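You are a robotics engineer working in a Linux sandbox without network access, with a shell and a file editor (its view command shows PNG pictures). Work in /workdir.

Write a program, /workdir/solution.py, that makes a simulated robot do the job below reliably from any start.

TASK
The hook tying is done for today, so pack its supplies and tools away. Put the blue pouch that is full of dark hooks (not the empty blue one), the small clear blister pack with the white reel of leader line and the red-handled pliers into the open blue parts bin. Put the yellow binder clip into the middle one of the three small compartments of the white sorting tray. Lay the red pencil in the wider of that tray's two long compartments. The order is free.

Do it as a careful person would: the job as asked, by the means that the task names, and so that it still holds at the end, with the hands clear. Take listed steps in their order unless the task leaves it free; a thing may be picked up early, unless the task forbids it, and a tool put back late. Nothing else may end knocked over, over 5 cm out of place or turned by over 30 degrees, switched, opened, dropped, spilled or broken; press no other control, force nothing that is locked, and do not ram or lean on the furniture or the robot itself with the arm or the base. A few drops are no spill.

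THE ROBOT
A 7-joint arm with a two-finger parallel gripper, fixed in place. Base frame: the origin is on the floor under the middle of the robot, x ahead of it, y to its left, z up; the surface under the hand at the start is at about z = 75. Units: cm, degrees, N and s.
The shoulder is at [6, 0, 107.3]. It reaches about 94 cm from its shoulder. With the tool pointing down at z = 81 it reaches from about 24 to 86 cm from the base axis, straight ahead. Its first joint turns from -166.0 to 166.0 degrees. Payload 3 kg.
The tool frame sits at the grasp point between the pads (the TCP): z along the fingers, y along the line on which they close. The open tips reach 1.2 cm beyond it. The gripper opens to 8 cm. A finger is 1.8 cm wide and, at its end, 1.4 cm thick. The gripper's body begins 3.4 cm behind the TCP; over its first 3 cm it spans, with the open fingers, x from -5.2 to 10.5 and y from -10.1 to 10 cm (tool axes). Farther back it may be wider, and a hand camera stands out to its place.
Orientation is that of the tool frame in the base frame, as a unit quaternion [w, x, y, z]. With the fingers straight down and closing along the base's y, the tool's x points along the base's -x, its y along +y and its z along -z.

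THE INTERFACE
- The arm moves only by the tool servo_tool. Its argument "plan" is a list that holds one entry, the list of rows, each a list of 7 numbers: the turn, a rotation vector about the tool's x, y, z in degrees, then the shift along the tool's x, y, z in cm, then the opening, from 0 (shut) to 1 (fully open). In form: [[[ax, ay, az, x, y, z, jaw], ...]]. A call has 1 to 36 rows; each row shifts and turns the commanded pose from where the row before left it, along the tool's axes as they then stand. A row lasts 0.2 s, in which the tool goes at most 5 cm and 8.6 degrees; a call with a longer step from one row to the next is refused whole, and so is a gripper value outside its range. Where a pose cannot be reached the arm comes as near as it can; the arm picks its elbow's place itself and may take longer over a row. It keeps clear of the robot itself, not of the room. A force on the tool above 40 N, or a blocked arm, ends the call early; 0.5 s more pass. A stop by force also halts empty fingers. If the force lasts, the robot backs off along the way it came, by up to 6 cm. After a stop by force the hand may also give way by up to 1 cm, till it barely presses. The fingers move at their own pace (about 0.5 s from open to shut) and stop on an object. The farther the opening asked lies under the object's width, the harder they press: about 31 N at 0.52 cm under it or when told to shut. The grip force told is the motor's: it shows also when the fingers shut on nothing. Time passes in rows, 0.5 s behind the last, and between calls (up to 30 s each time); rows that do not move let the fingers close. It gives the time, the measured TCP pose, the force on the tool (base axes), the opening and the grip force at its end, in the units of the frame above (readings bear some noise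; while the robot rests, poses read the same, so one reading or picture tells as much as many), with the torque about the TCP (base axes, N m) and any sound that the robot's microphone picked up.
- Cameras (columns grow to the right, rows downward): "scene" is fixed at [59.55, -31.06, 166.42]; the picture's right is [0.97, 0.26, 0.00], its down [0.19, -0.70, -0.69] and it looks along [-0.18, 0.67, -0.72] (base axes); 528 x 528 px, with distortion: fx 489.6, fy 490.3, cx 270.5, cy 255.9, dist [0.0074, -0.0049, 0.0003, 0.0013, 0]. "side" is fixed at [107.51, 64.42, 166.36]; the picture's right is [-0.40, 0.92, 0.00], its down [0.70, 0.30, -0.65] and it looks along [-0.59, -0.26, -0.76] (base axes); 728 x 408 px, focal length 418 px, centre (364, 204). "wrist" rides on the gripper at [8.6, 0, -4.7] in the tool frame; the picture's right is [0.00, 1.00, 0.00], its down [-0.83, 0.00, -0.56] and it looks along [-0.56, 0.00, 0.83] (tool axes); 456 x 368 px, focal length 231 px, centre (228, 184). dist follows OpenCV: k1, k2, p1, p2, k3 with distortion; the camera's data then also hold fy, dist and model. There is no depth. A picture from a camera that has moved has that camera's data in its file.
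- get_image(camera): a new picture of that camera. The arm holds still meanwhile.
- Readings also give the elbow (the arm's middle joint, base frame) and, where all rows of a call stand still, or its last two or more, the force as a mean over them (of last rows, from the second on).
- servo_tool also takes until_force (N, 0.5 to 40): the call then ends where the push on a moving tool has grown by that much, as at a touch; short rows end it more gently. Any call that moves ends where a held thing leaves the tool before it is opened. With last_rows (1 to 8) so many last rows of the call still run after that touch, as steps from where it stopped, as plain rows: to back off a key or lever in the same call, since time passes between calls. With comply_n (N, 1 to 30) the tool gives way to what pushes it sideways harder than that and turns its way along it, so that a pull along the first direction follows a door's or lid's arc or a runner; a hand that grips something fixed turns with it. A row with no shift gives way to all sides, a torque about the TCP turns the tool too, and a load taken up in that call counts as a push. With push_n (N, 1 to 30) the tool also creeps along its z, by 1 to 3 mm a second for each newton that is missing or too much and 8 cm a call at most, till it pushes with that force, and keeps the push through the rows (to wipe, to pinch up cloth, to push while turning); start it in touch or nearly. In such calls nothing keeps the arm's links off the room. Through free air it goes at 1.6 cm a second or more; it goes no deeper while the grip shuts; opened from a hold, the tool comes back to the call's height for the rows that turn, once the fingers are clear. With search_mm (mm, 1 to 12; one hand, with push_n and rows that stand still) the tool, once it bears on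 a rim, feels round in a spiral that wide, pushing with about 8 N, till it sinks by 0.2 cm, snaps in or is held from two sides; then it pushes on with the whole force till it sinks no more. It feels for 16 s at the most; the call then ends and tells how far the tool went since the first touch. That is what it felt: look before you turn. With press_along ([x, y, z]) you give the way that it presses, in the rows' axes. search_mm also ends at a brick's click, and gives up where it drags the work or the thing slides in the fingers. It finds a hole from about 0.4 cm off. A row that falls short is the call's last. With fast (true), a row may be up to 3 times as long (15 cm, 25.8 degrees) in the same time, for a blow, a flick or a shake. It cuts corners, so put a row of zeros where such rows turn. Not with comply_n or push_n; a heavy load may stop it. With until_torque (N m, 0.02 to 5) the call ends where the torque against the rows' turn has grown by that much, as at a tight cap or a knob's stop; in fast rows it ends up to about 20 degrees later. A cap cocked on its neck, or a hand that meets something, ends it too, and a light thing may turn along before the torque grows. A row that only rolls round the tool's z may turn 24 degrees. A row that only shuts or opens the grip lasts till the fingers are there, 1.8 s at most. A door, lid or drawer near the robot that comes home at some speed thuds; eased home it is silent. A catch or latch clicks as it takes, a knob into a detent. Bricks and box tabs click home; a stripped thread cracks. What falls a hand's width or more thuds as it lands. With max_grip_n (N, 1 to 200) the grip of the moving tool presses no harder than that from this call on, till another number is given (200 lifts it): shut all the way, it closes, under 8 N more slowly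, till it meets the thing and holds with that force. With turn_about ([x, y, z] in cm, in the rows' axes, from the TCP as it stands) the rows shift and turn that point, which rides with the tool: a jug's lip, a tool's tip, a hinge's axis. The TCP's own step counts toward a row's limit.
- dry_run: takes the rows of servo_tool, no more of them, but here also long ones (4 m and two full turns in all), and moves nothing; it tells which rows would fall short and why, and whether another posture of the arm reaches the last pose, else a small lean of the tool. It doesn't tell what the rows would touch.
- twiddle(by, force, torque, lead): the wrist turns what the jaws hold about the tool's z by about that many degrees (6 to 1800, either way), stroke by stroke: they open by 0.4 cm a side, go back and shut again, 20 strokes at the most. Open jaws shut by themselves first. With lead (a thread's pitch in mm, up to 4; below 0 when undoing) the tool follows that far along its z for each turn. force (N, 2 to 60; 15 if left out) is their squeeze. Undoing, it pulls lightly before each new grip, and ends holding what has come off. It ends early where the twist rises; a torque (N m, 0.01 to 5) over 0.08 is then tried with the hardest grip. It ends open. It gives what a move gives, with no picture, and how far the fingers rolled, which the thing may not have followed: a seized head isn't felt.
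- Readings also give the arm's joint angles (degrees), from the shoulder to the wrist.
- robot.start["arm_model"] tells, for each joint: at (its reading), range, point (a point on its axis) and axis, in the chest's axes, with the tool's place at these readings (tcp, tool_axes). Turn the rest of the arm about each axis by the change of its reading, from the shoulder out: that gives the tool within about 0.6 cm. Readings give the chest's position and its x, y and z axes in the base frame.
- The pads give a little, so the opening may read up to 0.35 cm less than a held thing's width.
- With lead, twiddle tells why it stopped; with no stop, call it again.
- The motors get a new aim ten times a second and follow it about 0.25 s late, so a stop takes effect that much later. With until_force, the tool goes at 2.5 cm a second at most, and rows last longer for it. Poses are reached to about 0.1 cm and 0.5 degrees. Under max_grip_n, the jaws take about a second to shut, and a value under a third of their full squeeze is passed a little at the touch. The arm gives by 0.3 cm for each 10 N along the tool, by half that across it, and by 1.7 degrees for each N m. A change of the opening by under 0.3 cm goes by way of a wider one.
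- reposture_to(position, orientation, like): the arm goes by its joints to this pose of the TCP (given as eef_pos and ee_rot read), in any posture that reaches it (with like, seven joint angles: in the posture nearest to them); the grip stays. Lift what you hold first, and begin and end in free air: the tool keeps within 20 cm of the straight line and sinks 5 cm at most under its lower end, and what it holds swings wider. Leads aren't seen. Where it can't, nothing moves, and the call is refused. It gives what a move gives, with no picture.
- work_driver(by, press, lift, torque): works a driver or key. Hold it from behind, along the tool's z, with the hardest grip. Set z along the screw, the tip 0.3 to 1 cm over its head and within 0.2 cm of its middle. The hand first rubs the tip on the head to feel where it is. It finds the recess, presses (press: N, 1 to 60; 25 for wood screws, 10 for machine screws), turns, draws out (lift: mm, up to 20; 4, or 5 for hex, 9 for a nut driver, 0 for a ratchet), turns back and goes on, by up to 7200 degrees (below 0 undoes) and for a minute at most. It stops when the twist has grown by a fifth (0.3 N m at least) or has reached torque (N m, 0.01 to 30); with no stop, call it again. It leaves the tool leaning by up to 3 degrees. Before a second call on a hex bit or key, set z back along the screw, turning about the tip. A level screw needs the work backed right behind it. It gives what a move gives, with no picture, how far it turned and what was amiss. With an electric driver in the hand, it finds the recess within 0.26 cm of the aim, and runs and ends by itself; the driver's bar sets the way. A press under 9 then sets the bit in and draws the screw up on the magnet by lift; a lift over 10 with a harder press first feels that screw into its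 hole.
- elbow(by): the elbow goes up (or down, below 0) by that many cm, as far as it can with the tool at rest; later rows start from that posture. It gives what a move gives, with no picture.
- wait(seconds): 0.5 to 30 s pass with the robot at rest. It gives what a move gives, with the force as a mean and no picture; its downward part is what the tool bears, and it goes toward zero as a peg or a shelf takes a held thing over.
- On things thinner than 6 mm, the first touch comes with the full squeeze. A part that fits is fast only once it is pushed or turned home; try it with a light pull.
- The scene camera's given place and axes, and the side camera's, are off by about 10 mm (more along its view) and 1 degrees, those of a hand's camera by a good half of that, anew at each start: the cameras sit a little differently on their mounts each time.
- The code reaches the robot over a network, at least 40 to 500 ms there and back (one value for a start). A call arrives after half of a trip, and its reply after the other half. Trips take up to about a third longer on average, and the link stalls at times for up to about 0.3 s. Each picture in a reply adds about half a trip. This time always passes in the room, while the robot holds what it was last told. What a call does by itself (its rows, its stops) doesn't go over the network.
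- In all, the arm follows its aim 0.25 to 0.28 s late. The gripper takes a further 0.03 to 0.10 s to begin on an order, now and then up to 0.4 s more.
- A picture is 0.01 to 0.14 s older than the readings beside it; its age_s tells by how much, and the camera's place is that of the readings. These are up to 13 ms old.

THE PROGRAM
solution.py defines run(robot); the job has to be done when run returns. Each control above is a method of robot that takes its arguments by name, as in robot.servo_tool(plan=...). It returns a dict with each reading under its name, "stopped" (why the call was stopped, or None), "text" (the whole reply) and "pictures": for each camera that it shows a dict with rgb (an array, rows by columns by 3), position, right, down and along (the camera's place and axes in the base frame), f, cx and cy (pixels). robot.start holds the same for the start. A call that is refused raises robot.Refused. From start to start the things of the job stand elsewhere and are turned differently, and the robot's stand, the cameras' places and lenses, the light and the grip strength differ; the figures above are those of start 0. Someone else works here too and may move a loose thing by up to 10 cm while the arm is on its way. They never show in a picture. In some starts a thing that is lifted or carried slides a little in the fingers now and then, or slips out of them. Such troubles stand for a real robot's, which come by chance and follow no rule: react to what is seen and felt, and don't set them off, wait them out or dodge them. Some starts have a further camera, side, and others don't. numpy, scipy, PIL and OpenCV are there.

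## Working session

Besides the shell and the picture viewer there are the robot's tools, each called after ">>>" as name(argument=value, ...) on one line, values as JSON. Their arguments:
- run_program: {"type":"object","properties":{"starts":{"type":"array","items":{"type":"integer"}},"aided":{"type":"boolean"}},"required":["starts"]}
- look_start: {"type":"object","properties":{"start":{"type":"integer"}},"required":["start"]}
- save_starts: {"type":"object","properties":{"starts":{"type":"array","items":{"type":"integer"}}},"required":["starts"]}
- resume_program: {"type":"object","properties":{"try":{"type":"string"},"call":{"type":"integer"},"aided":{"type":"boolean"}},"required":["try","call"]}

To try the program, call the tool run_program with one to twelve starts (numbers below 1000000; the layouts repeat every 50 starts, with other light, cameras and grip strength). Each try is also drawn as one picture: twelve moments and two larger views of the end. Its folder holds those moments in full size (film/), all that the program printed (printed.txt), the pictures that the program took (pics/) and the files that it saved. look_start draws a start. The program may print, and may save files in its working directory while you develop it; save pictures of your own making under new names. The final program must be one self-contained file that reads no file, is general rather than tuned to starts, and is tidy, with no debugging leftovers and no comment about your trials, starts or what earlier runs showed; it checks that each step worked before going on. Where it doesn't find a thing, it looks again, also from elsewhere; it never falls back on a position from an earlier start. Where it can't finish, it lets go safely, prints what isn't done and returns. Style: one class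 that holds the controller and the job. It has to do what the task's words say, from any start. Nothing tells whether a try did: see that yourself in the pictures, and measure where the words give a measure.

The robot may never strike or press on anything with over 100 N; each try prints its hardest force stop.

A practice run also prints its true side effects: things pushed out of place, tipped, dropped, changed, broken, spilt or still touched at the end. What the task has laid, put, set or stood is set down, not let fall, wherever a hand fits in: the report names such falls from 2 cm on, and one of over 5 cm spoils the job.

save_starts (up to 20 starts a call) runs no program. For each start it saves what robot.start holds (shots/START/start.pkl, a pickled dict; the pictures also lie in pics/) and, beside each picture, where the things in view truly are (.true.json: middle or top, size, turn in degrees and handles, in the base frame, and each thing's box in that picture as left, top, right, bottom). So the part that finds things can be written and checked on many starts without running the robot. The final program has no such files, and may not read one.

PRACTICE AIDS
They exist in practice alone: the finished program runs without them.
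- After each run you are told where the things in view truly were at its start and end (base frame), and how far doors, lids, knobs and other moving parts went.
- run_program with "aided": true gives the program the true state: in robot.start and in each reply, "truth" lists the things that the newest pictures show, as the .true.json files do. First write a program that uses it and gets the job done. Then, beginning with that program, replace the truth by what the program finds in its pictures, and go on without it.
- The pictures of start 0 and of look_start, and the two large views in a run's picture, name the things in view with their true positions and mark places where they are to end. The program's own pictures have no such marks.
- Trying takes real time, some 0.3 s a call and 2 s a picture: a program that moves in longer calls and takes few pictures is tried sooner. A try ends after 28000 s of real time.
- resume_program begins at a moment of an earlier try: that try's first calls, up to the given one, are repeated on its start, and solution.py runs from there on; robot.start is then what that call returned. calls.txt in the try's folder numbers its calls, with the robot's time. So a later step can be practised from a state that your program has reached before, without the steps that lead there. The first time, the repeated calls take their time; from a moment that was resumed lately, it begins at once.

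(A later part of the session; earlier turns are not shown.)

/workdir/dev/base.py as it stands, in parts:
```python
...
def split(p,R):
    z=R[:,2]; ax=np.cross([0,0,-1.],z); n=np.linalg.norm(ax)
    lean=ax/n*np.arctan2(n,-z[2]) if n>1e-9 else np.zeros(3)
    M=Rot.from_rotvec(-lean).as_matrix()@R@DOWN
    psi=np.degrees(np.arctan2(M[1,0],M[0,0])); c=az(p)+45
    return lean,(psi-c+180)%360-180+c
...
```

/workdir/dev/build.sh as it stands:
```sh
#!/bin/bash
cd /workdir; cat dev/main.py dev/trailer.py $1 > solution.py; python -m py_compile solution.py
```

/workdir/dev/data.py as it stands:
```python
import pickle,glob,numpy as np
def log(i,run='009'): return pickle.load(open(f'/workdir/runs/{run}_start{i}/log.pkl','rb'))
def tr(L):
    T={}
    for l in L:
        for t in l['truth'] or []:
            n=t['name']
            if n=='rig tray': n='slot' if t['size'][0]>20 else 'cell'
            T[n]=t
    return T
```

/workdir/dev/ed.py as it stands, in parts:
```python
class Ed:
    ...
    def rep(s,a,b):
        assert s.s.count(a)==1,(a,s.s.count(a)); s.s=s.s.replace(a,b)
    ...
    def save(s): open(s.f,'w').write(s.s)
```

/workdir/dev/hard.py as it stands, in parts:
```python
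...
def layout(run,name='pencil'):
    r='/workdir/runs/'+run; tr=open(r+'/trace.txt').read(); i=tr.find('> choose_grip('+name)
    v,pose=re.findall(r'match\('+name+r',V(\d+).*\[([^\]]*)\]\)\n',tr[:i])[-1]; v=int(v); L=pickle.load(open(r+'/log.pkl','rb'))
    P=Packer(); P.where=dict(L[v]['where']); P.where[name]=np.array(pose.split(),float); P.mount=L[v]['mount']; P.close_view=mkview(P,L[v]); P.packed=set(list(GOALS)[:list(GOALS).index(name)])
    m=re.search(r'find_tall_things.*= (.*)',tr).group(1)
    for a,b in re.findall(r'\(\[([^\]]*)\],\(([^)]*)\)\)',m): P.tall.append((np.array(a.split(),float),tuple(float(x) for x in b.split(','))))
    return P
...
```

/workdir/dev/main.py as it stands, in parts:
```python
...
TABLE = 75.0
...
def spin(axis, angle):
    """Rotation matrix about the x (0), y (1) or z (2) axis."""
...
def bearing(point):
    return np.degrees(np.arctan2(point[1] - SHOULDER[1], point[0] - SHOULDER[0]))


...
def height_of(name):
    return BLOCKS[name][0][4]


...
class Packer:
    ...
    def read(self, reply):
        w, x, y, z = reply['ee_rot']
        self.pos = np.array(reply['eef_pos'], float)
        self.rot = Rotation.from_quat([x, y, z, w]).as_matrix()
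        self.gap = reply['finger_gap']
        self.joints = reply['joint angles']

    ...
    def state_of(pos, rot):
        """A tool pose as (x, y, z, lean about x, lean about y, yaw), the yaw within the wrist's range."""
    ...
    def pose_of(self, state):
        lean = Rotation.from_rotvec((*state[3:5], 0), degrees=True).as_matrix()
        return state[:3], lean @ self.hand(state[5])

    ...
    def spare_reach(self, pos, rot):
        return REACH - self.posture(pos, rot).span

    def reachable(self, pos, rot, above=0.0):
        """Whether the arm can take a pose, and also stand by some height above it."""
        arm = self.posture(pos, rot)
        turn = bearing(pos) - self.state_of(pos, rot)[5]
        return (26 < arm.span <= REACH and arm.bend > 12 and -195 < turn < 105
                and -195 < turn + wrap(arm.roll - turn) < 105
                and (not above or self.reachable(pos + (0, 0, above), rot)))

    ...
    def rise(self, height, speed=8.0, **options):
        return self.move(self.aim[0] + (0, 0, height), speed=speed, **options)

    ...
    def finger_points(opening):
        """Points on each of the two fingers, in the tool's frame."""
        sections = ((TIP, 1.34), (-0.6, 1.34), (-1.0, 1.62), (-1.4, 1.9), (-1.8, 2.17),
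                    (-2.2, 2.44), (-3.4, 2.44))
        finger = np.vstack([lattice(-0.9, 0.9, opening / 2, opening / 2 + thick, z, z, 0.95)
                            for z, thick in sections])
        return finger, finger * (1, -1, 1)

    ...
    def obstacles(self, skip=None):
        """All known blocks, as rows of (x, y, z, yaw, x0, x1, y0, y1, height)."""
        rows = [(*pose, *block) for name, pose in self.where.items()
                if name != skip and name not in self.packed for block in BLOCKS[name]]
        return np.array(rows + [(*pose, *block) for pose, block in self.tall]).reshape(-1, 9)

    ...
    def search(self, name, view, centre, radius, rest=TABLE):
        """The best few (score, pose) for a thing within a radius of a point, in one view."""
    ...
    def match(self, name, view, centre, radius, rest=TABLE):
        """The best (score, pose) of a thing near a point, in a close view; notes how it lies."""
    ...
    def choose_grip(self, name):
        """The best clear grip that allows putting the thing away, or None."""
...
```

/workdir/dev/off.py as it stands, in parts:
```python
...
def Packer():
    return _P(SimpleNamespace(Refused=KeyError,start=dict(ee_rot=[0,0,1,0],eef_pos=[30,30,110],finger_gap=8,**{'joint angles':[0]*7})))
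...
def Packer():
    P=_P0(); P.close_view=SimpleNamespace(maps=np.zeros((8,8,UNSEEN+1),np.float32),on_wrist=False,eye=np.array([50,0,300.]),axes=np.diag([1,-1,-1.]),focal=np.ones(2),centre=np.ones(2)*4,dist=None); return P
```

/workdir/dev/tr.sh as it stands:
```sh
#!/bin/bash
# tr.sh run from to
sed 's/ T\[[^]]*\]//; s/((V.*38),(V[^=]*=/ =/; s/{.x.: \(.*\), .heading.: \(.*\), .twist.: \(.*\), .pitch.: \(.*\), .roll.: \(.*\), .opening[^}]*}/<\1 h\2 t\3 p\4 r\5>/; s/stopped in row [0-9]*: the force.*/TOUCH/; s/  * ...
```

```bash
cd /workdir && cat > dev/droop.py <<'E'
import pickle,glob,sys,numpy as np
for d in sorted(glob.glob('runs/0[23]*')):
    try: L=pickle.load(open(d+'/log.pkl','rb'))
    except Exception: continue
    for k,v in enumerate(L):
        ld=v.get('load')
        if ld is None or len(ld)!=76 or not v.get('truth'): continue
        t=[x for x in v['truth'] if x['name']=='pencil']
        w=ld@v['R'].T
        ax=w[18]-w[0]; ax/=np.linalg.norm(ax)
        side='cam' if ld[:,0].mean()>0.5 else 'away' if ld[:,0].mean()<-0.5 else 'mid'
        print(d[5:],k,side,'%.1f'%abs(ld[:,0].mean()),'gap',v['gap'],'planned tilt %.0f'%np.degrees(np.arcsin(abs(ax[2]))),'true',t and (t[0].get('tilt'),t[0].get('foot_top_z')), 'planned low %.1f'%(w[:,2].min()+v['p'][2]))
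E
python3 dev/droop.py | cut -c1-120
```

```text
020_start15 38 cam 6.0 gap 0.66 planned tilt 11 true (21, [80.3, 84.6]) planned low 80.5
020_start16 45 cam 6.0 gap 0.54 planned tilt 8 true (22, [80.8, 84.3]) planned low 81.0
020_start17 43 away 3.9 gap 0.56 planned tilt 11 true (25, [80.5, 85.2]) planned low 81.0
020_start18 47 cam 5.9 gap 0.61 planned tilt 11 true (13, [81.3, 84.7]) planned low 80.5
020_start19 43 cam 6.0 gap 0.64 planned tilt 11 true (12, [79.8, 84.2]) planned low 80.3
020_start20 43 cam 6.0 gap 0.58 planned tilt 11 true (154, [79.8, 84.1]) planned low 80.2
020_start21 43 away 6.0 gap 0.61 planned tilt 11 true (69, [80.5, 84.9]) planned low 80.7
020_start22 42 cam 6.0 gap 0.64 planned tilt 11 true (12, [80.1, 84.4]) planned low 80.5
020_start23 38 cam 5.9 gap 0.64 planned tilt 11 true (23, [80.5, 84.8]) planned low 80.6
020_start24 38 cam 5.1 gap 0.6 planned tilt 11 true (37, [79.7, 84.1]) planned low 80.3
022_start25 49 cam 6.0 gap 0.57 planned tilt 12 true (13, [80.1, 84.7]) planned low 80.3
022_start26 40 away 5.9 gap 0.56 planned tilt 9 true (20, [78.9, 84.2]) planned low 80.9
022_start27 40 cam 6.0 gap 0.56 planned tilt 12 true (16, [80.5, 85.0]) planned low 80.5
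022_start28 46 cam 5.1 gap 0.57 planned tilt 9 true (26, [80.5, 84.3]) planned low 80.8
022_start29 45 cam 6.0 gap 0.59 planned tilt 12 true (26, [80.3, 84.9]) planned low 80.6
022_start30 40 cam 4.6 gap 0.54 planned tilt 9 true (20, [81.3, 84.1]) planned low 80.8
022_start31 46 cam 5.5 gap 0.59 planned tilt 9 true (77, [80.8, 84.6]) planned low 80.9
022_start32 68 cam 6.0 gap 0.63 planned tilt 12 true (13, [80.3, 84.8]) planned low 80.6
022_start33 45 cam 6.0 gap 0.61 planned tilt 12 true (14, [80.1, 84.6]) planned low 80.4
022_start34 45 cam 6.0 gap 0.66 planned tilt 12 true (13, [80.4, 84.8]) planned low 80.5
025_start17 55 away 3.9 gap 0.6 planned tilt 12 true (23, [80.6, 85.0]) planned low 80.4
025_start20 50 cam 5.9 gap 0.6 planned tilt 12 true (102, [80.1, 84.6]) planned low 80.4
025_start30 40 cam 4.6 gap 0.59 planned tilt 9 true (13, [80.7, 84.4]) planned low 81.0
025_start31 51 cam 6.0 gap 0.68 planned tilt 12 true (40, [80.6, 84.7]) planned low 80.1
025_start32 50 cam 6.0 gap 0.54 planned tilt 12 true (25, [79.8, 85.0]) planned low 80.5
025_start33 49 cam 6.0 gap 0.65 planned tilt 12 true (12, [80.4, 84.7]) planned low 80.6
026_start17 55 away 3.9 gap 0.57 planned tilt 12 true (36, [80.4, 85.0]) planned low 80.7
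026_start31 43 cam 6.0 gap 0.55 planned tilt 11 true (27, [80.6, 84.9]) planned low 80.4
026_start67 47 mid 0.0 gap 0.55 planned tilt 0 true (155, [82.9, 84.2]) planned low 83.1
026_start70 44 cam 5.8 gap 0.6 planned tilt 9 true (10, [80.7, 83.8]) planned low 80.6
026_start78 45 cam 5.1 gap 0.58 planned tilt 9 true (34, [80.5, 84.0]) planned low 80.5
026_start81 95 mid 0.0 gap 0.57 planned tilt 0 true (40, [83.0, 84.1]) planned low 83.1
027_start23 117 cam 6.0 gap 0.53 planned tilt 12 true (23, [80.3, 84.7]) planned low 80.4
027_start26 99 cam 6.0 gap 0.55 planned tilt 12 true (94, [80.4, 85.0]) planned low 80.3
027_start3 106 cam 4.0 gap 0.61 planned tilt 12 true (127, [80.4, 85.2]) planned low 80.6
027_start8 81 cam 6.0 gap 0.66 planned tilt 12 true (128, [80.9, 85.4]) planned low 80.5
028_start12 80 cam 6.0 gap 0.66 planned tilt 12 true (12, [80.7, 85.0]) planned low 80.6
028_start23 87 away 6.0 gap 0.61 planned tilt 12 true (26, [80.3, 84.9]) planned low 80.6
028_start3 115 cam 4.0 gap 0.57 planned tilt 12 true (48, [80.4, 85.1]) planned low 80.7
028_start30 95 cam 6.0 gap 0.55 planned tilt 12 true (99, [80.2, 85.0]) planned low 80.6
029_start17 49 cam 6.0 gap 0.62 planned tilt 12 true (12, [80.8, 84.7]) planned low 80.4
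029_start20 73 cam 3.5 gap 0.53 planned tilt 12 true (161, [80.4, 84.9]) planned low 80.5
029_start24 46 cam 5.1 gap 0.69 planned tilt 9 true (69, [80.2, 84.0]) planned low 80.5
029_start30 43 cam 4.5 gap 0.53 planned tilt 9 true (34, [80.0, 83.9]) planned low 80.3
029_start31 45 cam 6.0 gap 0.69 planned tilt 12 true (72, [80.5, 84.7]) planned low 80.4
030_start20 23 cam 5.9 gap 0.62 planned tilt 12 true (21, [80.1, 84.7]) planned low 80.3
030_start24 22 away 6.0 gap 0.62 planned tilt 12 true (50, [80.5, 85.3]) planned low 80.8
030_start67 20 cam 6.0 gap 0.61 planned tilt 12 true (47, [80.2, 84.9]) planned low 80.6
030_start70 22 cam 5.9 gap 0.53 planned tilt 12 true (39, [80.4, 85.1]) planned low 80.7
030_start74 24 cam 5.5 gap 0.61 planned tilt 9 true (32, [80.5, 84.3]) planned low 80.8
030_start80 20 cam 4.6 gap 0.53 planned tilt 9 true (21, [80.5, 84.1]) planned low 80.7
031_start51 50 cam 6.0 gap 0.65 planned tilt 12 true (12, [80.4, 84.6]) planned low 80.4
031_start52 41 cam 6.0 gap 0.64 planned tilt 12 true (15, [80.6, 85.0]) planned low 80.6
031_start54 47 away 6.0 gap 0.66 planned tilt 12 true (166, [80.2, 84.9]) planned low 80.6
031_start55 53 away 5.5 gap 0.56 planned tilt 12 true (136, [80.3, 85.0]) planned low 80.4
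031_start56 42 cam 6.0 gap 0.6 planned tilt 12 true (14, [80.2, 84.6]) planned low 80.4
031_start57 41 cam 6.0 gap 0.66 planned tilt 12 true (12, [80.3, 84.7]) planned low 80.4
031_start59 41 cam 6.0 gap 0.67 planned tilt 12 true (12, [80.3, 84.7]) planned low 80.6
031_start60 55 cam 6.0 gap 0.62 planned tilt 12 true (12, [79.9, 84.3]) planned low 80.2
032_start61 46 cam 6.0 gap 0.67 planned tilt 12 true (13, [80.5, 85.0]) planned low 80.6
032_start62 46 cam 6.0 gap 0.65 planned tilt 12 true (15, [80.6, 85.0]) planned low 80.3
032_start63 41 away 5.9 gap 0.61 planned tilt 9 true (34, [74.8, 84.9]) planned low 80.7
032_start63 47 away 5.9 gap 0.56 planned tilt 9 true (23, [80.3, 84.7]) planned low 80.8
032_start64 46 cam 6.0 gap 0.62 planned tilt 12 true (12, [80.6, 84.9]) planned low 80.5
032_start65 45 cam 6.0 gap 0.58 planned tilt 12 true (14, [80.7, 85.0]) planned low 80.4
032_start66 50 cam 6.0 gap 0.64 planned tilt 9 true (9, [80.9, 84.4]) planned low 81.0
032_start68 60 cam 6.0 gap 0.65 planned tilt 12 true (14, [80.3, 85.0]) planned low 80.4
032_start69 46 cam 6.0 gap 0.59 planned tilt 12 true (13, [80.2, 84.6]) planned low 80.4
```

```bash
cd /workdir && cat > dev/slips.py <<'E'
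import glob,re,numpy as np
for d in sorted(glob.glob('runs/0[23]*')):
    try: T=open(d+'/trace.txt').read().split('\n')
    except Exception: continue
    name=None
    for i,l in enumerate(T):
        m=re.match(r'\s*> pick\((\w+),',l)
        if m: name=m.group(1)
        if 'left the tool' in l and '#' in l:
            p=np.array(eval(re.search(r' p(\[[^]]*\])',l).group(1)))
            land=None
            for l2 in T[i:i+60]:
                m=re.search(r'match\(%s,.*= \(([\d.]+),\[([^]]*)\]'%name,l2)
                if m and float(m.group(1))>0.55: land=np.array(m.group(2).split(),float); break
            print(d[5:],name,'tcp',p.round(0),'land',None if land is None else land[:2].round(0), None if land is None else round(float(np.hypot(*(land[:2]-p[:2]))),1))
E
python3 dev/slips.py; ls -d runs/0[23]* | wc -l
```

```text
020_start21 pencil tcp [39. 59. 85.] land [50. 50.] 14.3
022_start28 clip tcp [50.  7. 81.] land [47.  6.] 3.6
022_start32 pliers tcp [65. 11. 94.] land [61. 25.] 15.1
022_start32 clip tcp [21. 54. 81.] land [25. 53.] 4.6
022_start32 clip tcp [ 4. 62. 84.] land [ 2. 64.] 3.1
025_start17 pack tcp [46. 46. 91.] land [40. 51.] 8.1
025_start32 pencil tcp [54. 49. 81.] land [70. 48.] 16.4
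025_start32 pencil tcp [56. 49. 81.] land [70. 48.] 14.3
025_start33 pack tcp [75. 17. 93.] land [66. 25.] 12.0
026_start17 pliers tcp [39. 48. 90.] land [36. 50.] 4.0
026_start17 pliers tcp [45. 44. 91.] land [40. 47.] 5.6
026_start17 pliers tcp [45. 44. 91.] land [41. 47.] 4.6
026_start81 pack tcp [59. 34. 91.] land [52. 40.] 8.9
026_start81 pack tcp [69. 26. 94.] land None None
026_start81 pouch tcp [62. 46. 96.] land [62. 45.] 1.1
027_start26 pliers tcp [58. 32. 90.] land [55. 34.] 3.8
027_start26 clip tcp [29. 41. 82.] land [32. 36.] 6.1
027_start8 pencil tcp [73. 37. 78.] land [69. 42.] 5.9
027_start8 pencil tcp [23. 55. 85.] land [39. 54.] 16.0
028_start23 pouch tcp [74. -1. 89.] land [72.  2.] 3.3
028_start3 pliers tcp [52. 29. 78.] land [52. 31.] 1.6
028_start30 pliers tcp [ 55. -14.  78.] land [ 54. -17.] 3.0
029_start17 pencil tcp [35. 62. 85.] land [42. 57.] 9.1
031_start51 pliers tcp [67. 17. 91.] land [58. 20.] 9.3
031_start51 pencil tcp [51. 45. 82.] land [64. 35.] 15.9
031_start60 pack tcp [57. 21. 91.] land [49. 29.] 11.7
031_start60 pencil tcp [31. 61. 82.] land [49. 58.] 18.6
032_start62 pencil tcp [ 60. -22.  83.] land [ 57. -41.] 18.9
77
```

```bash
cd /workdir && cat > dev/droop2.py <<'E'
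import pickle,glob,sys,numpy as np,collections
out=collections.defaultdict(list)
for d in sorted(glob.glob('runs/0[23]*')):
    try: L=pickle.load(open(d+'/log.pkl','rb'))
    except Exception: continue
    for k,v in enumerate(L):
        ld=v.get('load')
        if ld is None or not len(ld) or not v.get('truth'): continue
        w=ld@v['R'].T+v['p']
        for t in v['truth']:
            if t['name'] in('pliers','leader line pack','binder clip','hook pouch') and np.linalg.norm(np.array(t['centre'])-w.mean(0))<6:
                low=t['foot_top_z'][0] if 'foot_top_z' in t else min(c[2] for c in t['corners'])
                out[t['name']].append((round(low-w[:,2].min(),1),d[5:],round(float(v['p'][2]))))
for n,l in out.items(): print(n,len(l),sorted(l)[:7])
E
python3 dev/droop2.py | sed 's/np.float64//g' | cut -c1-400; W=170 dev/tr.sh 032_start68 | tail -42
```

```text
pliers 64 [((-7.8), '028_start30', 93), ((-5.1), '027_start23', 93), ((-2.8), '022_start31', 93), ((-1.7), '025_start32', 93), ((-1.1), '020_start17', 94), ((-1.1), '027_start26', 93), ((-0.9), '022_start33', 93)]
leader line pack 60 [((-2.0), '020_start21', 93), ((-1.3), '028_start12', 93), ((-1.3), '031_start51', 94), ((-0.9), '027_start26', 93), ((-0.7), '020_start18', 93), ((-0.6), '022_start26', 93), ((-0.6), '031_start54', 93)]
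hook pouch 129 [((-0.4), '022_start29', 95), ((0.5), '031_start56', 95), ((0.8), '032_start69', 95), ((0.9), '032_start69', 85), ((1.1), '020_start17', 95), ((1.1), '026_start67', 95), ((1.1), '026_start78', 95)]
binder clip 59 [((-2.1), '032_start63', 85), ((-1.8), '020_start17', 85), ((-1.6), '020_start16', 84), ((-1.5), '020_start21', 84), ((-1.5), '022_start33', 84), ((-1.5), '028_start30', 84), ((-1.5), '029_start17', 85)]
 #159 t348 p[57.88, 46.01, 78.3] g0.65 F[-0.4, 0.4, -0.5] q[22, 51, 22, 89, -25, 44, -139] 
> deliver(pencil,<-6 h180 t0 p0 r0>)
 choose_place(pencil,<-6 h180 t0 p0 r0>) = ([ 5.58 66.26 79.8 ],R)
 #160 t353 p[5.66, 66.29, 84.69] g0.65 F[-1.4, 0.1, -0.6] q[55, 47, 38, 94, -21, 54, -109] 
 elbow #161 t354 p[5.66, 66.28, 84.65] g0.65 F[0.0, -0.3, 0.9] q[67, 41, 23, 94, -7, 52, -117] ['out of reach, approached as far as the arm can: row 1']
 #163 t358 p[5.64, 66.36, 79.88] g0.65 F[0.2, 0.0, -0.2] q[68, 47, 22, 93, -9, 48, -117] 
 #164 t359 p[5.63, 66.36, 79.78] g1.80 F[0.1, -0.5, 0.0] q[68, 47, 22, 93, -9, 48, -117] 
 #165 t361 p[5.71, 66.27, 84.8] g1.80 F[0.5, 0.4, -1.2] q[68, 41, 23, 94, -6, 52, -118] 
> lies_in_place(pencil)
 #166 t363 p[6.71, 66.97, 92.32] g7.97 F[-0.5, 0.3, 0.5] q[90, 26, 3, 107, -51, 41, -76] 
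 match(tray,V61,[11.56 67.26 75. 29.54],12) = (0.97,[11.6 67.31 75. 29.55])
 match(pencil,V61,[11.6 67.31 75. 29.55],11,75.40) = (0.81,[10.38 69.03 75.4 29.29])
 shows_inside(pencil,V61) = True
lies_in_place = True
> find(pouch)
 #168 t370 p[66.83, 6.17, 95.25] g7.97 F[0.8, 1.0, 0.4] q[44, 19, -34, 119, -35, 39, -80] 
 elbow #169 t371 p[66.82, 6.13, 95.28] g7.97 F[-0.3, -0.1, 0.1] q[44, 19, -34, 119, -35, 39, -80] ['out of reach, approached as far as the arm can: row 1']
 match(pouch,V62,[69.03 2.29 75. 0. ],14) = (0.00,[68.63 2.69 75. 0. ])
 #171 t375 p[66.52, 0.19, 98.44] g7.97 F[1.3, -0.3, -0.2] q[34, 25, -35, 100, 5, 69, -42] 
 elbow #172 t376 p[66.52, 0.19, 98.46] g7.97 F[-0.6, 0.0, 0.4] q[22, 22, -22, 100, 0, 69, -38] ['out of reach, approached as far as the arm can: row 1']
 match(pouch,V63,[69.03 2.29 75. 0. ],14) = (0.00,[69.03 3.09 75. 0. ])
 > sweep()
 #174 t380 p[61.52, 23.42, 114.47] g7.97 F[0.5, -0.5, -1.5] q[38, 15, -9, 87, -22, 90, -60] 
 #176 t383 p[44.14, 46.75, 114.67] g7.97 F[0.5, -0.1, 0.5] q[54, 16, 5, 86, -25, 92, -58] 
 #178 t386 p[17.68, 59.15, 114.61] g7.97 F[0.4, -0.3, -0.9] q[73, 16, 16, 86, -28, 92, -56] 
 #180 t389 p[-11.25, 57.72, 114.63] g7.97 F[-0.5, 0.1, -0.8] q[89, 17, 31, 86, -32, 94, -54] 
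 elbow #181 t390 p[-11.21, 57.72, 114.65] g7.97 F[-0.5, -0.2, 0.0] q[88, 17, 31, 86, -32, 94, -54] ['out of reach, approached as far as the arm can: row 1']
 sweep = ((V64,[61.41 23.03 75. ],38),(V65,[44.11 46.34 75. ],38),(V66,[17.89 58.81 75. ],38),(V67,[-11.11 57.51 75. ],38),(V68,[36.25 49.49 75. ],62),(V69,[36.25 49.49 7
find = False
> lies_in_place(pouch)
 #185 t398 p[65.79, 7.93, 100.12] g7.97 F[0.6, -0.7, 0.2] q[38, 15, -23, 113, -33, 56, -71] 
 fit_bin((V70),[67. 3.65 75. 56. ]) = (1.00,[67. 3.63 74.88 55.85])
 match(bin,V70,[67. 3.65 74.88 55.85],12) = (1.00,[67. 3.63 74.88 55.85])
 shows_inside(pouch,V70) = False
 #187 t402 p[67.8, 4.16, 100.59] g7.97 F[-0.4, 0.2, 0.5] q[28, 32, -26, 83, 0, 88, -33] 
 elbow #188 t403 p[67.81, 4.18, 100.59] g7.97 F[0.3, 0.0, -0.6] q[18, 31, -13, 83, -6, 89, -29] ['out of reach, approached as far as the arm can: row 1']
 fit_bin((V71),[67. 3.63 75. 56. ]) = (1.00,[66.97 3.68 74.93 55.55])
 match(bin,V71,[67. 3.63 74.88 55.85],12) = (1.00,[66.97 3.68 74.93 55.55])
 shows_inside(pouch,V71) = True
lies_in_place = True
#190 t406 p[55.94, 3.38, 109.97] g7.97 F[0.5, -0.2, -1.0] q[18, -9, -13, 124, -2, 64, -30] 
mount [ 0.09 -0.14 -0.26 0.15 0.34 0.07] cpu 63
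```

```bash
cd /workdir && cp dev/main.py dev/main_v7.py && cat dev/ed.py && cat dev/hard.py | head -50 && cat > dev/e30.py <<'E'
import sys; sys.path.insert(0,'/workdir/dev')
from ed import Ed
e=Ed()
e.rep('''    def travel(self, pos, rot, skip=None):
''','''    @staticmethod
    def tipped(load):
        """Points of a load as it is held, and as it would hang if it tipped in the fingers."""
        return np.vstack([load @ spin(1, angle) for angle in (0, 30, -30, 60, -60)])

    def draw_in(self, path):
        """Shifts the states that are out of reach toward the shoulder."""
        for state in path:
            while self.spare_reach(*self.pose_of(state)) < 0:
                state[:2] -= spin(2, bearing(state))[:2, 0] * 0.25

    def travel(self, pos, rot, skip=None):
''')
e.rep('''self.finger_points(max(self.jaw, self.gap)), self.load])
        blocks = self.obstacles(skip)
        for state in path:
            at, axes = self.pose_of(state)
            while self.spare_reach(at, axes) < 0:
                at[:2] -= spin(2, bearing(at))[:2, 0] * 0.5
''','''self.finger_points(max(self.jaw, self.gap)), self.tipped(self.load)])
        blocks = self.obstacles(skip)
        self.draw_in(path)
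        for state in path:
            at, axes = self.pose_of(state)
''')
e.rep('''np.maximum(height, padded[2:]))
''','''np.maximum(height, padded[2:]))
        self.draw_in(path)
''')
e.rep('''                cost = (pos[2] + spread[:, 2].mean() + (abs(pitch) + abs(roll)) / (40 if name == 'pencil' else 8)
''','''                cost = (pos[2] + spread[:, 2].mean() + lean_cost * (abs(pitch) + abs(roll))
''')
e.rep('''        best = (np.inf,)
        for heading''','''        lean_cost = 0.025 if name == 'pencil' else 0.125
        best = (np.inf,)
        for heading''')
e.rep('''                        and self.reachable(pos, rot, 10.0)):
''','''                        and self.reachable(pos, rot, self.hover_height(container, load, rot) - pos[2])):
''')
e.rep('''    def choose_place(self, name, grip):
''','''    def hover_height(self, container, load, rot):
        """The height at which the tool brings a load over a container."""
        return TABLE + height_of(container) + max(6.0, 2.0 - (self.tipped(load) @ rot[2]).min())

    def choose_place(self, name, grip):
''')
e.rep('''        hover = max(rim + 6.0, rim + 2.0 - (load @ rot[2]).min())
''','''        hover = self.hover_height(container, load, rot)
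''')
e.rep('''        if name == 'pouch':
            self.rise(6.0, speed=6.0)
''','''        self.rise(6.0, speed=6.0)
        if name == 'pouch':
''')
e.save()
E
python3 dev/e30.py && diff dev/main_v7.py dev/main.py | head -90
```

```text
class Ed:
    def __init__(s,f='/workdir/dev/main.py'): s.f=f; s.s=open(f).read()
    def rep(s,a,b):
        assert s.s.count(a)==1,(a,s.s.count(a)); s.s=s.s.replace(a,b)
    def cut(s,a,b,new):
        assert s.s.count(a)==1,(a,s.s.count(a)); i=s.s.index(a); j=s.s.index(b,i); s.s=s.s[:i]+new+s.s[j:]
    def save(s): open(s.f,'w').write(s.s)
from off import *
import re,glob
def layout(run,name='pencil'):
    r='/workdir/runs/'+run; tr=open(r+'/trace.txt').read(); i=tr.find('> choose_grip('+name)
    v,pose=re.findall(r'match\('+name+r',V(\d+).*\[([^\]]*)\]\)\n',tr[:i])[-1]; v=int(v); L=pickle.load(open(r+'/log.pkl','rb'))
    P=Packer(); P.where=dict(L[v]['where']); P.where[name]=np.array(pose.split(),float); P.mount=L[v]['mount']; P.close_view=mkview(P,L[v]); P.packed=set(list(GOALS)[:list(GOALS).index(name)])
    m=re.search(r'find_tall_things.*= (.*)',tr).group(1)
    for a,b in re.findall(r'\(\[([^\]]*)\],\(([^)]*)\)\)',m): P.tall.append((np.array(a.split(),float),tuple(float(x) for x in b.split(','))))
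    return P
HARD=['029_start30','029_start20','029_start17','029_start31','029_start24','026_start78','022_start26']
321a322,332
>     @staticmethod
>     def tipped(load):
>         """Points of a load as it is held, and as it would hang if it tipped in the fingers."""
>         return np.vstack([load @ spin(1, angle) for angle in (0, 30, -30, 60, -60)])
> 
>     def draw_in(self, path):
>         """Shifts the states that are out of reach toward the shoulder."""
>         for state in path:
>             while self.spare_reach(*self.pose_of(state)) < 0:
>                 state[:2] -= spin(2, bearing(state))[:2, 0] * 0.25
> 
327c338
<         points = np.vstack([self.body, *self.finger_points(max(self.jaw, self.gap)), self.load])
---
>         points = np.vstack([self.body, *self.finger_points(max(self.jaw, self.gap)), self.tipped(self.load)])
328a340
>         self.draw_in(path)
331,332d342
<             while self.spare_reach(at, axes) < 0:
<                 at[:2] -= spin(2, bearing(at))[:2, 0] * 0.5
337a348
>         self.draw_in(path)
962a974,977
>     def hover_height(self, container, load, rot):
>         """The height at which the tool brings a load over a container."""
>         return TABLE + height_of(container) + max(6.0, 2.0 - (self.tipped(load) @ rot[2]).min())
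> 
975a991
>         lean_cost = 0.025 if name == 'pencil' else 0.125
989c1005
<                 cost = (pos[2] + spread[:, 2].mean() + (abs(pitch) + abs(roll)) / (40 if name == 'pencil' else 8)
---
>                 cost = (pos[2] + spread[:, 2].mean() + lean_cost * (abs(pitch) + abs(roll))
993c1009
<                         and self.reachable(pos, rot, 10.0)):
---
>                         and self.reachable(pos, rot, self.hover_height(container, load, rot) - pos[2])):
1030a1047
>         self.rise(6.0, speed=6.0)
1032d1048
<             self.rise(6.0, speed=6.0)
1093c1109
<         hover = max(rim + 6.0, rim + 2.0 - (load @ rot[2]).min())
---
>         hover = self.hover_height(container, load, rot)
```

```bash
cd /workdir && for r in 028_start30 027_start23 022_start31; do echo == $r; W=150 dev/tr.sh $r | awk '/> pick\(pliers/{s=""} {s=s"\n"$0} /shows_inside\(pliers/{print s; exit}' | grep -v "fit_bin\|choose_place"; python3 - <<E
import pickle
L=pickle.load(open('runs/$r/log.pkl','rb'))
for k,v in enumerate(L):
    for t in v.get('truth') or []:
        if t['name']=='pliers' and t['foot_top_z'][1]>78: print(k,v['tag'],t['centre'],t['tilt'],t['foot_top_z'])
E
done 2>&1 | head -90
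```

```text
== 028_start30

> pick(pliers,<-1.5 h180 t0 p-10 r0>)
 #128 t270 p[59.29, -32.12, 85.08] g7.97 F[-0.5, -0.4, -0.2] q[-12, 29, -17, 118, 19, 25, -15] 
 #130 t273 p[59.4, -31.97, 79.71] g7.97 F[-0.1, -0.6, 0.1] q[-15, 35, -13, 116, 22, 19, -18] 
 #132 t275 p[59.33, -32.03, 77.24] g7.97 F[-1.1, -0.4, 0.4] q[-17, 39, -12, 115, 23, 17, -19] 
 #133 t277 p[59.39, -32.07, 76.46] g7.97 F[0.6, 0.3, 0.0] q[-17, 40, -11, 115, 24, 16, -19] 
 #134 t278 p[59.38, -32.01, 76.66] g7.97 F[-0.7, -0.1, -0.4] q[-17, 39, -11, 115, 23, 16, -19] 
 #135 t280 p[59.39, -32.0, 76.66] g5.20 F[-0.2, -0.3, -0.1] q[-17, 39, -11, 115, 23, 16, -19] 
 #136 t282 p[58.56, -30.98, 78.56] g5.20 F[0.1, 0.6, -1.9] q[-15, 35, -12, 118, 23, 17, -18] 
> deliver(pliers,<-1.5 h180 t0 p-10 r0>)
 #137 t288 p[72.78, -46.42, 93.4] g5.20 F[-0.7, -0.1, -2.5] q[-38, 54, 7, 56, -10, 59, -157] 
 #139 t294 p[72.7, -46.55, 84.36] g5.20 F[-1.1, 0.4, -2.4] q[-38, 62, 6, 57, -11, 51, -157] TOUCH
 #140 t295 p[72.64, -46.51, 84.53] g5.20 F[0.4, -0.1, -1.6] q[-38, 61, 6, 57, -11, 51, -156] 
 #141 t297 p[72.64, -46.52, 84.55] g6.40 F[0.3, -0.2, -0.3] q[-38, 61, 6, 57, -11, 51, -156] 
 #142 t299 p[72.78, -46.57, 93.5] g6.40 F[-0.6, 0.2, -0.5] q[-38, 55, 7, 56, -10, 59, -157] 
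> lies_in_place(pliers)
 #143 t301 p[72.16, -42.97, 100.2] g7.99 F[-0.5, -0.3, -0.2] q[-23, 36, -9, 84, -29, 37, -116] 
 match(bin,V47,[ 73.3 -47.15 74.74 37.63],12) = (0.91,[ 73.29 -47.14 74.78 37.43])
 shows_inside(pliers,V47) = True
32 #103 [62.3, -33.3, 91.4] 49 [84.3, 98.5]
46 #138 [73.1, -48.2, 93.0] 20 [89.3, 96.7]
== 027_start23

> pick(pliers,<-1.5 h0 t0 p0 r0>)
 #141 t271 p[67.21, -18.11, 85.28] g7.99 F[-0.1, 0.4, -0.4] q[3, 34, -21, 106, 17, 42, 51] 
 #143 t273 p[67.33, -18.16, 79.72] g7.99 F[-0.6, 0.7, -0.2] q[1, 40, -18, 105, 20, 37, 50] 
 #145 t276 p[67.22, -18.13, 77.38] g7.99 F[-0.5, 0.1, -1.0] q[0, 43, -17, 104, 21, 35, 49] 
 #146 t278 p[67.22, -18.11, 76.51] g7.99 F[-0.1, 0.5, -0.2] q[0, 44, -17, 104, 21, 34, 49] 
 #147 t279 p[67.23, -18.09, 76.53] g5.18 F[-0.3, -0.1, 0.0] q[0, 44, -17, 104, 21, 34, 49] 
 #148 t281 p[67.21, -18.08, 78.52] g5.18 F[0.1, -0.7, -2.1] q[1, 41, -18, 105, 20, 36, 49] 
> deliver(pliers,<-1.5 h0 t0 p0 r0>)
 #149 t286 p[38.53, -44.64, 93.41] g5.18 F[-0.3, 0.1, -2.2] q[-37, 11, -16, 125, 5, 43, -93] 
 #151 t291 p[38.58, -44.71, 84.17] g5.18 F[0.0, 0.1, -3.5] q[-39, 22, -13, 126, 10, 31, -97] 
 #152 t292 p[38.59, -44.71, 84.17] g6.39 F[1.0, -0.4, 0.1] q[-39, 22, -13, 126, 10, 31, -97] 
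 #153 t294 p[38.57, -44.62, 93.6] g6.39 F[-0.9, -0.4, 0.3] q[-37, 11, -16, 125, 5, 43, -93] 
> lies_in_place(pliers)
 #154 t297 p[44.19, -41.47, 100.09] g7.99 F[0.0, 0.9, 0.4] q[-22, 15, -17, 110, -27, 72, -52] 
 match(bin,V49,[ 40.2 -43.61 74.74 306.42],12) = (1.00,[ 40.21 -43.65 74.72 306.32])
 shows_inside(pliers,V49) = True
33 #106 [56.4, -33.3, 91.0] 23 [86.8, 95.1]
48 #150 [40.2, -44.4, 92.6] 1 [91.8, 93.5]
== 022_start31

> pick(pliers,{'spot': (0.8, 0), 'heading': 180, 'twist': -30, 'pitch': -10, 'roll': 0, 'opening': 8.0})
 #34 t78 p[50.94, 37.95, 85.34] g8.02 F[-0.2, -0.4, -0.1] q[61, 25, -20, 124, 3, 24, 44] 
 #36 t80 p[51.02, 38.03, 79.94] g8.02 F[-0.3, -0.7, 0.4] q[59, 32, -17, 122, 5, 19, 43] 
 #38 t82 p[50.98, 38.03, 77.55] g8.02 F[0.5, -0.4, -0.6] q[58, 35, -15, 121, 6, 16, 43] 
 #39 t84 p[51.03, 38.06, 76.72] g8.02 F[0.5, -0.2, -0.2] q[57, 36, -15, 121, 6, 16, 43] 
 #40 t86 p[51.11, 38.01, 76.62] g8.02 F[0.6, 0.0, 0.1] q[57, 37, -15, 121, 6, 16, 43] 
 #41 t87 p[51.05, 38.04, 76.64] g4.96 F[-0.7, -0.7, 3.2] q[58, 37, -15, 121, 6, 16, 43] 
 #42 t89 p[51.02, 38.09, 78.46] g4.95 F[-0.7, 0.2, -1.3] q[58, 34, -16, 122, 6, 18, 43] 
> deliver(pliers,{'spot': (0.8, 0), 'heading': 180, 'twist': -30, 'pitch': -10, 'roll': 0, 'opening': 8.0})
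 #43 t95 p[68.85, 26.95, 93.49] g4.83 F[-0.2, 0.2, -2.1] q[16, 35, 6, 87, 5, 63, -127] 
 #45 t100 p[68.73, 26.97, 84.83] g4.83 F[0.5, -0.1, -1.6] q[17, 42, 5, 89, 5, 54, -128] 
 #46 t102 p[68.74, 26.96, 84.84] g6.01 F[0.6, 0.6, -0.4] q[17, 42, 5, 89, 5, 54, -129] 
 #47 t104 p[68.71, 26.91, 93.59] g6.01 F[0.0, -0.9, 0.0] q[16, 34, 6, 88, 5, 63, -127] 
> lies_in_place(pliers)
 #48 t106 p[63.82, 30.31, 100.36] g8.02 F[-0.6, 0.1, 0.1] q[38, 17, -6, 110, -42, 45, -84] 
 match(bin,V20,[67.59 27.77 74.96 56.84],12) = (1.00,[68.66 27.19 74.9 53.04])
 shows_inside(pliers,V20) = True
19 #44 [67.4, 27.0, 92.7] 17 [89.3, 96.0]
```

```bash
cd /workdir/dev && cat off.py | head -30 && cat > x10.py <<'E'
from hard import *
import glob,importlib.util,time
spec=importlib.util.spec_from_file_location('old','/workdir/dev/main_v7.py'); old=importlib.util.module_from_spec(spec); spec.loader.exec_module(old)
runs=sorted(glob.glob('/workdir/runs/02[02]_*')+glob.glob('/workdir/runs/03[12]_*'))
for r in runs:
    r=r.split('/')[-1]; line=r
    for name in ('pliers','pack','pouch','pencil'):
        try: P=layout(r,name)
        except Exception as e: line+=' '+name+':skip'; continue
        g=P.choose_grip(name)
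        if g is None: line+=' %s:none'%name; continue
        a=P.choose_place(name,g); b=old.Packer.choose_place(P,name,g)
        d=np.abs(P.state_of(*a)-P.state_of(*b)).max()
        line+=' %s:%s'%(name,'same' if d<0.01 else 'z%.1f/%.1f'%(a[0][2],b[0][2]))
    print(line,flush=True)
E
export OMP_NUM_THREADS=1 OPENBLAS_NUM_THREADS=1; timeout 550 python3 x10.py
```

```text
import sys; sys.path.insert(0,'/workdir/dev')
import numpy as np, pickle
from data import *
np.set_printoptions(precision=2,suppress=True,linewidth=170)
exec(open('/workdir/dev/main.py').read())
_P=Packer
def Packer():
    return _P(SimpleNamespace(Refused=KeyError,start=dict(ee_rot=[0,0,1,0],eef_pos=[30,30,110],finger_gap=8,**{'joint angles':[0]*7})))
NAMES={'pliers':'pliers','pack':'leader line pack','pouch':'hook pouch','clip':'binder clip','pencil':'pencil','bin':'blue bin','tray':'sorting tray'}
def tpose(T,n):
    if n=='tray' and 'sorting tray' not in T:
        t=T['slot']; return np.r_[to_base([0,-2.05,0],np.r_[t['top'][:2],75,t['yaw']]),t['yaw']]
    t=T.get(NAMES[n]) or T.get({'bin':'parts bin','clip':'clip jaw'}[n]); c=t.get('centre',t.get('top')); yaw=t.get('yaw')
    if yaw is None:
        k=np.array(t['corners']); d=k[1]-k[0]; yaw=np.degrees(np.arctan2(d[1],d[0]))
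    off={'pliers':(0,.85,0),'clip':(-1,0,0),'pouch':(0,1.2,0)}.get(n,(0,0,0))
    return np.r_[to_base(off,np.r_[c[:2],75,yaw]),yaw]
def mkview(P,l):
    P.pos,P.rot,P.gap=l['p'],l['R'],l['gap']; P.load=l.get('load',np.empty((0,3))); return P.view_of(l['pic'],l['cam']=='wrist')
def err(n,pose,tp):
    per=180 if n in('pencil','pack') else 360
    return np.r_[to_local(pose[:3],tp),(pose[3]-tp[3]+per/2)%per-per/2]
_P0=Packer
def Packer():
    P=_P0(); P.close_view=SimpleNamespace(maps=np.zeros((8,8,UNSEEN+1),np.float32),on_wrist=False,eye=np.array([50,0,300.]),axes=np.diag([1,-1,-1.]),focal=np.ones(2),centre=np.ones(2)*4,dist=None); return P
020_start15 pliers:same pack:same pouch:same pencil:same
020_start16 pliers:same pack:same pouch:none pencil:same
020_start17 pliers:none pack:same pouch:same pencil:same
020_start18 pliers:same pack:same pouch:none pencil:same
020_start19 pliers:same pack:same pouch:same pencil:same
020_start20 pliers:same pack:same pouch:same pencil:none
020_start21 pliers:same pack:same pouch:same pencil:same
020_start22 pliers:same pack:same pouch:same pencil:same
020_start23 pliers:same pack:same pouch:same pencil:same
020_start24 pliers:same pack:same pouch:same pencil:none
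022_start25 pliers:same pack:same pouch:same pencil:same
022_start26 pliers:same pack:same pouch:same pencil:same
022_start27 pliers:same pack:same pouch:same pencil:same
022_start28 pliers:same pack:same pouch:same pencil:same
022_start29 pliers:same pack:same pouch:same pencil:same
022_start30 pliers:same pack:same pouch:same pencil:same
022_start31 pliers:none pack:same pouch:same pencil:same
022_start32 pliers:same pack:same pouch:same pencil:same
022_start33 pliers:same pack:same pouch:same pencil:same
022_start34 pliers:same pack:same pouch:same pencil:same
031_start51 pliers:same pack:same pouch:same pencil:same
031_start52 pliers:same pack:same pouch:same pencil:same
031_start54 pliers:same pack:same pouch:same pencil:same
031_start55 pliers:same pack:same pouch:same pencil:same
031_start56 pliers:same pack:same pouch:same pencil:same
031_start57 pliers:same pack:same pouch:same pencil:same
031_start59 pliers:same pack:same pouch:same pencil:same
031_start60 pliers:same pack:same pouch:same pencil:same
032_start61 pliers:same pack:same pouch:same pencil:same
032_start62 pliers:same pack:same pouch:same pencil:same
032_start63 pliers:same pack:same pouch:same pencil:same
032_start64 pliers:same pack:same pouch:same pencil:same
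032_start65 pliers:same pack:same pouch:same pencil:same
032_start66 pliers:same pack:same pouch:same pencil:same
032_start68 pliers:same pack:same pouch:same pencil:same
032_start69 pliers:same pack:same pouch:same pencil:same
```

```bash
cd /workdir && dev/build.sh && python3 -c "import ast;ast.parse(open('solution.py').read())" && awk 'length>112{print FILENAME": "FNR": "length}' dev/main.py
```

```text
(no output)
```

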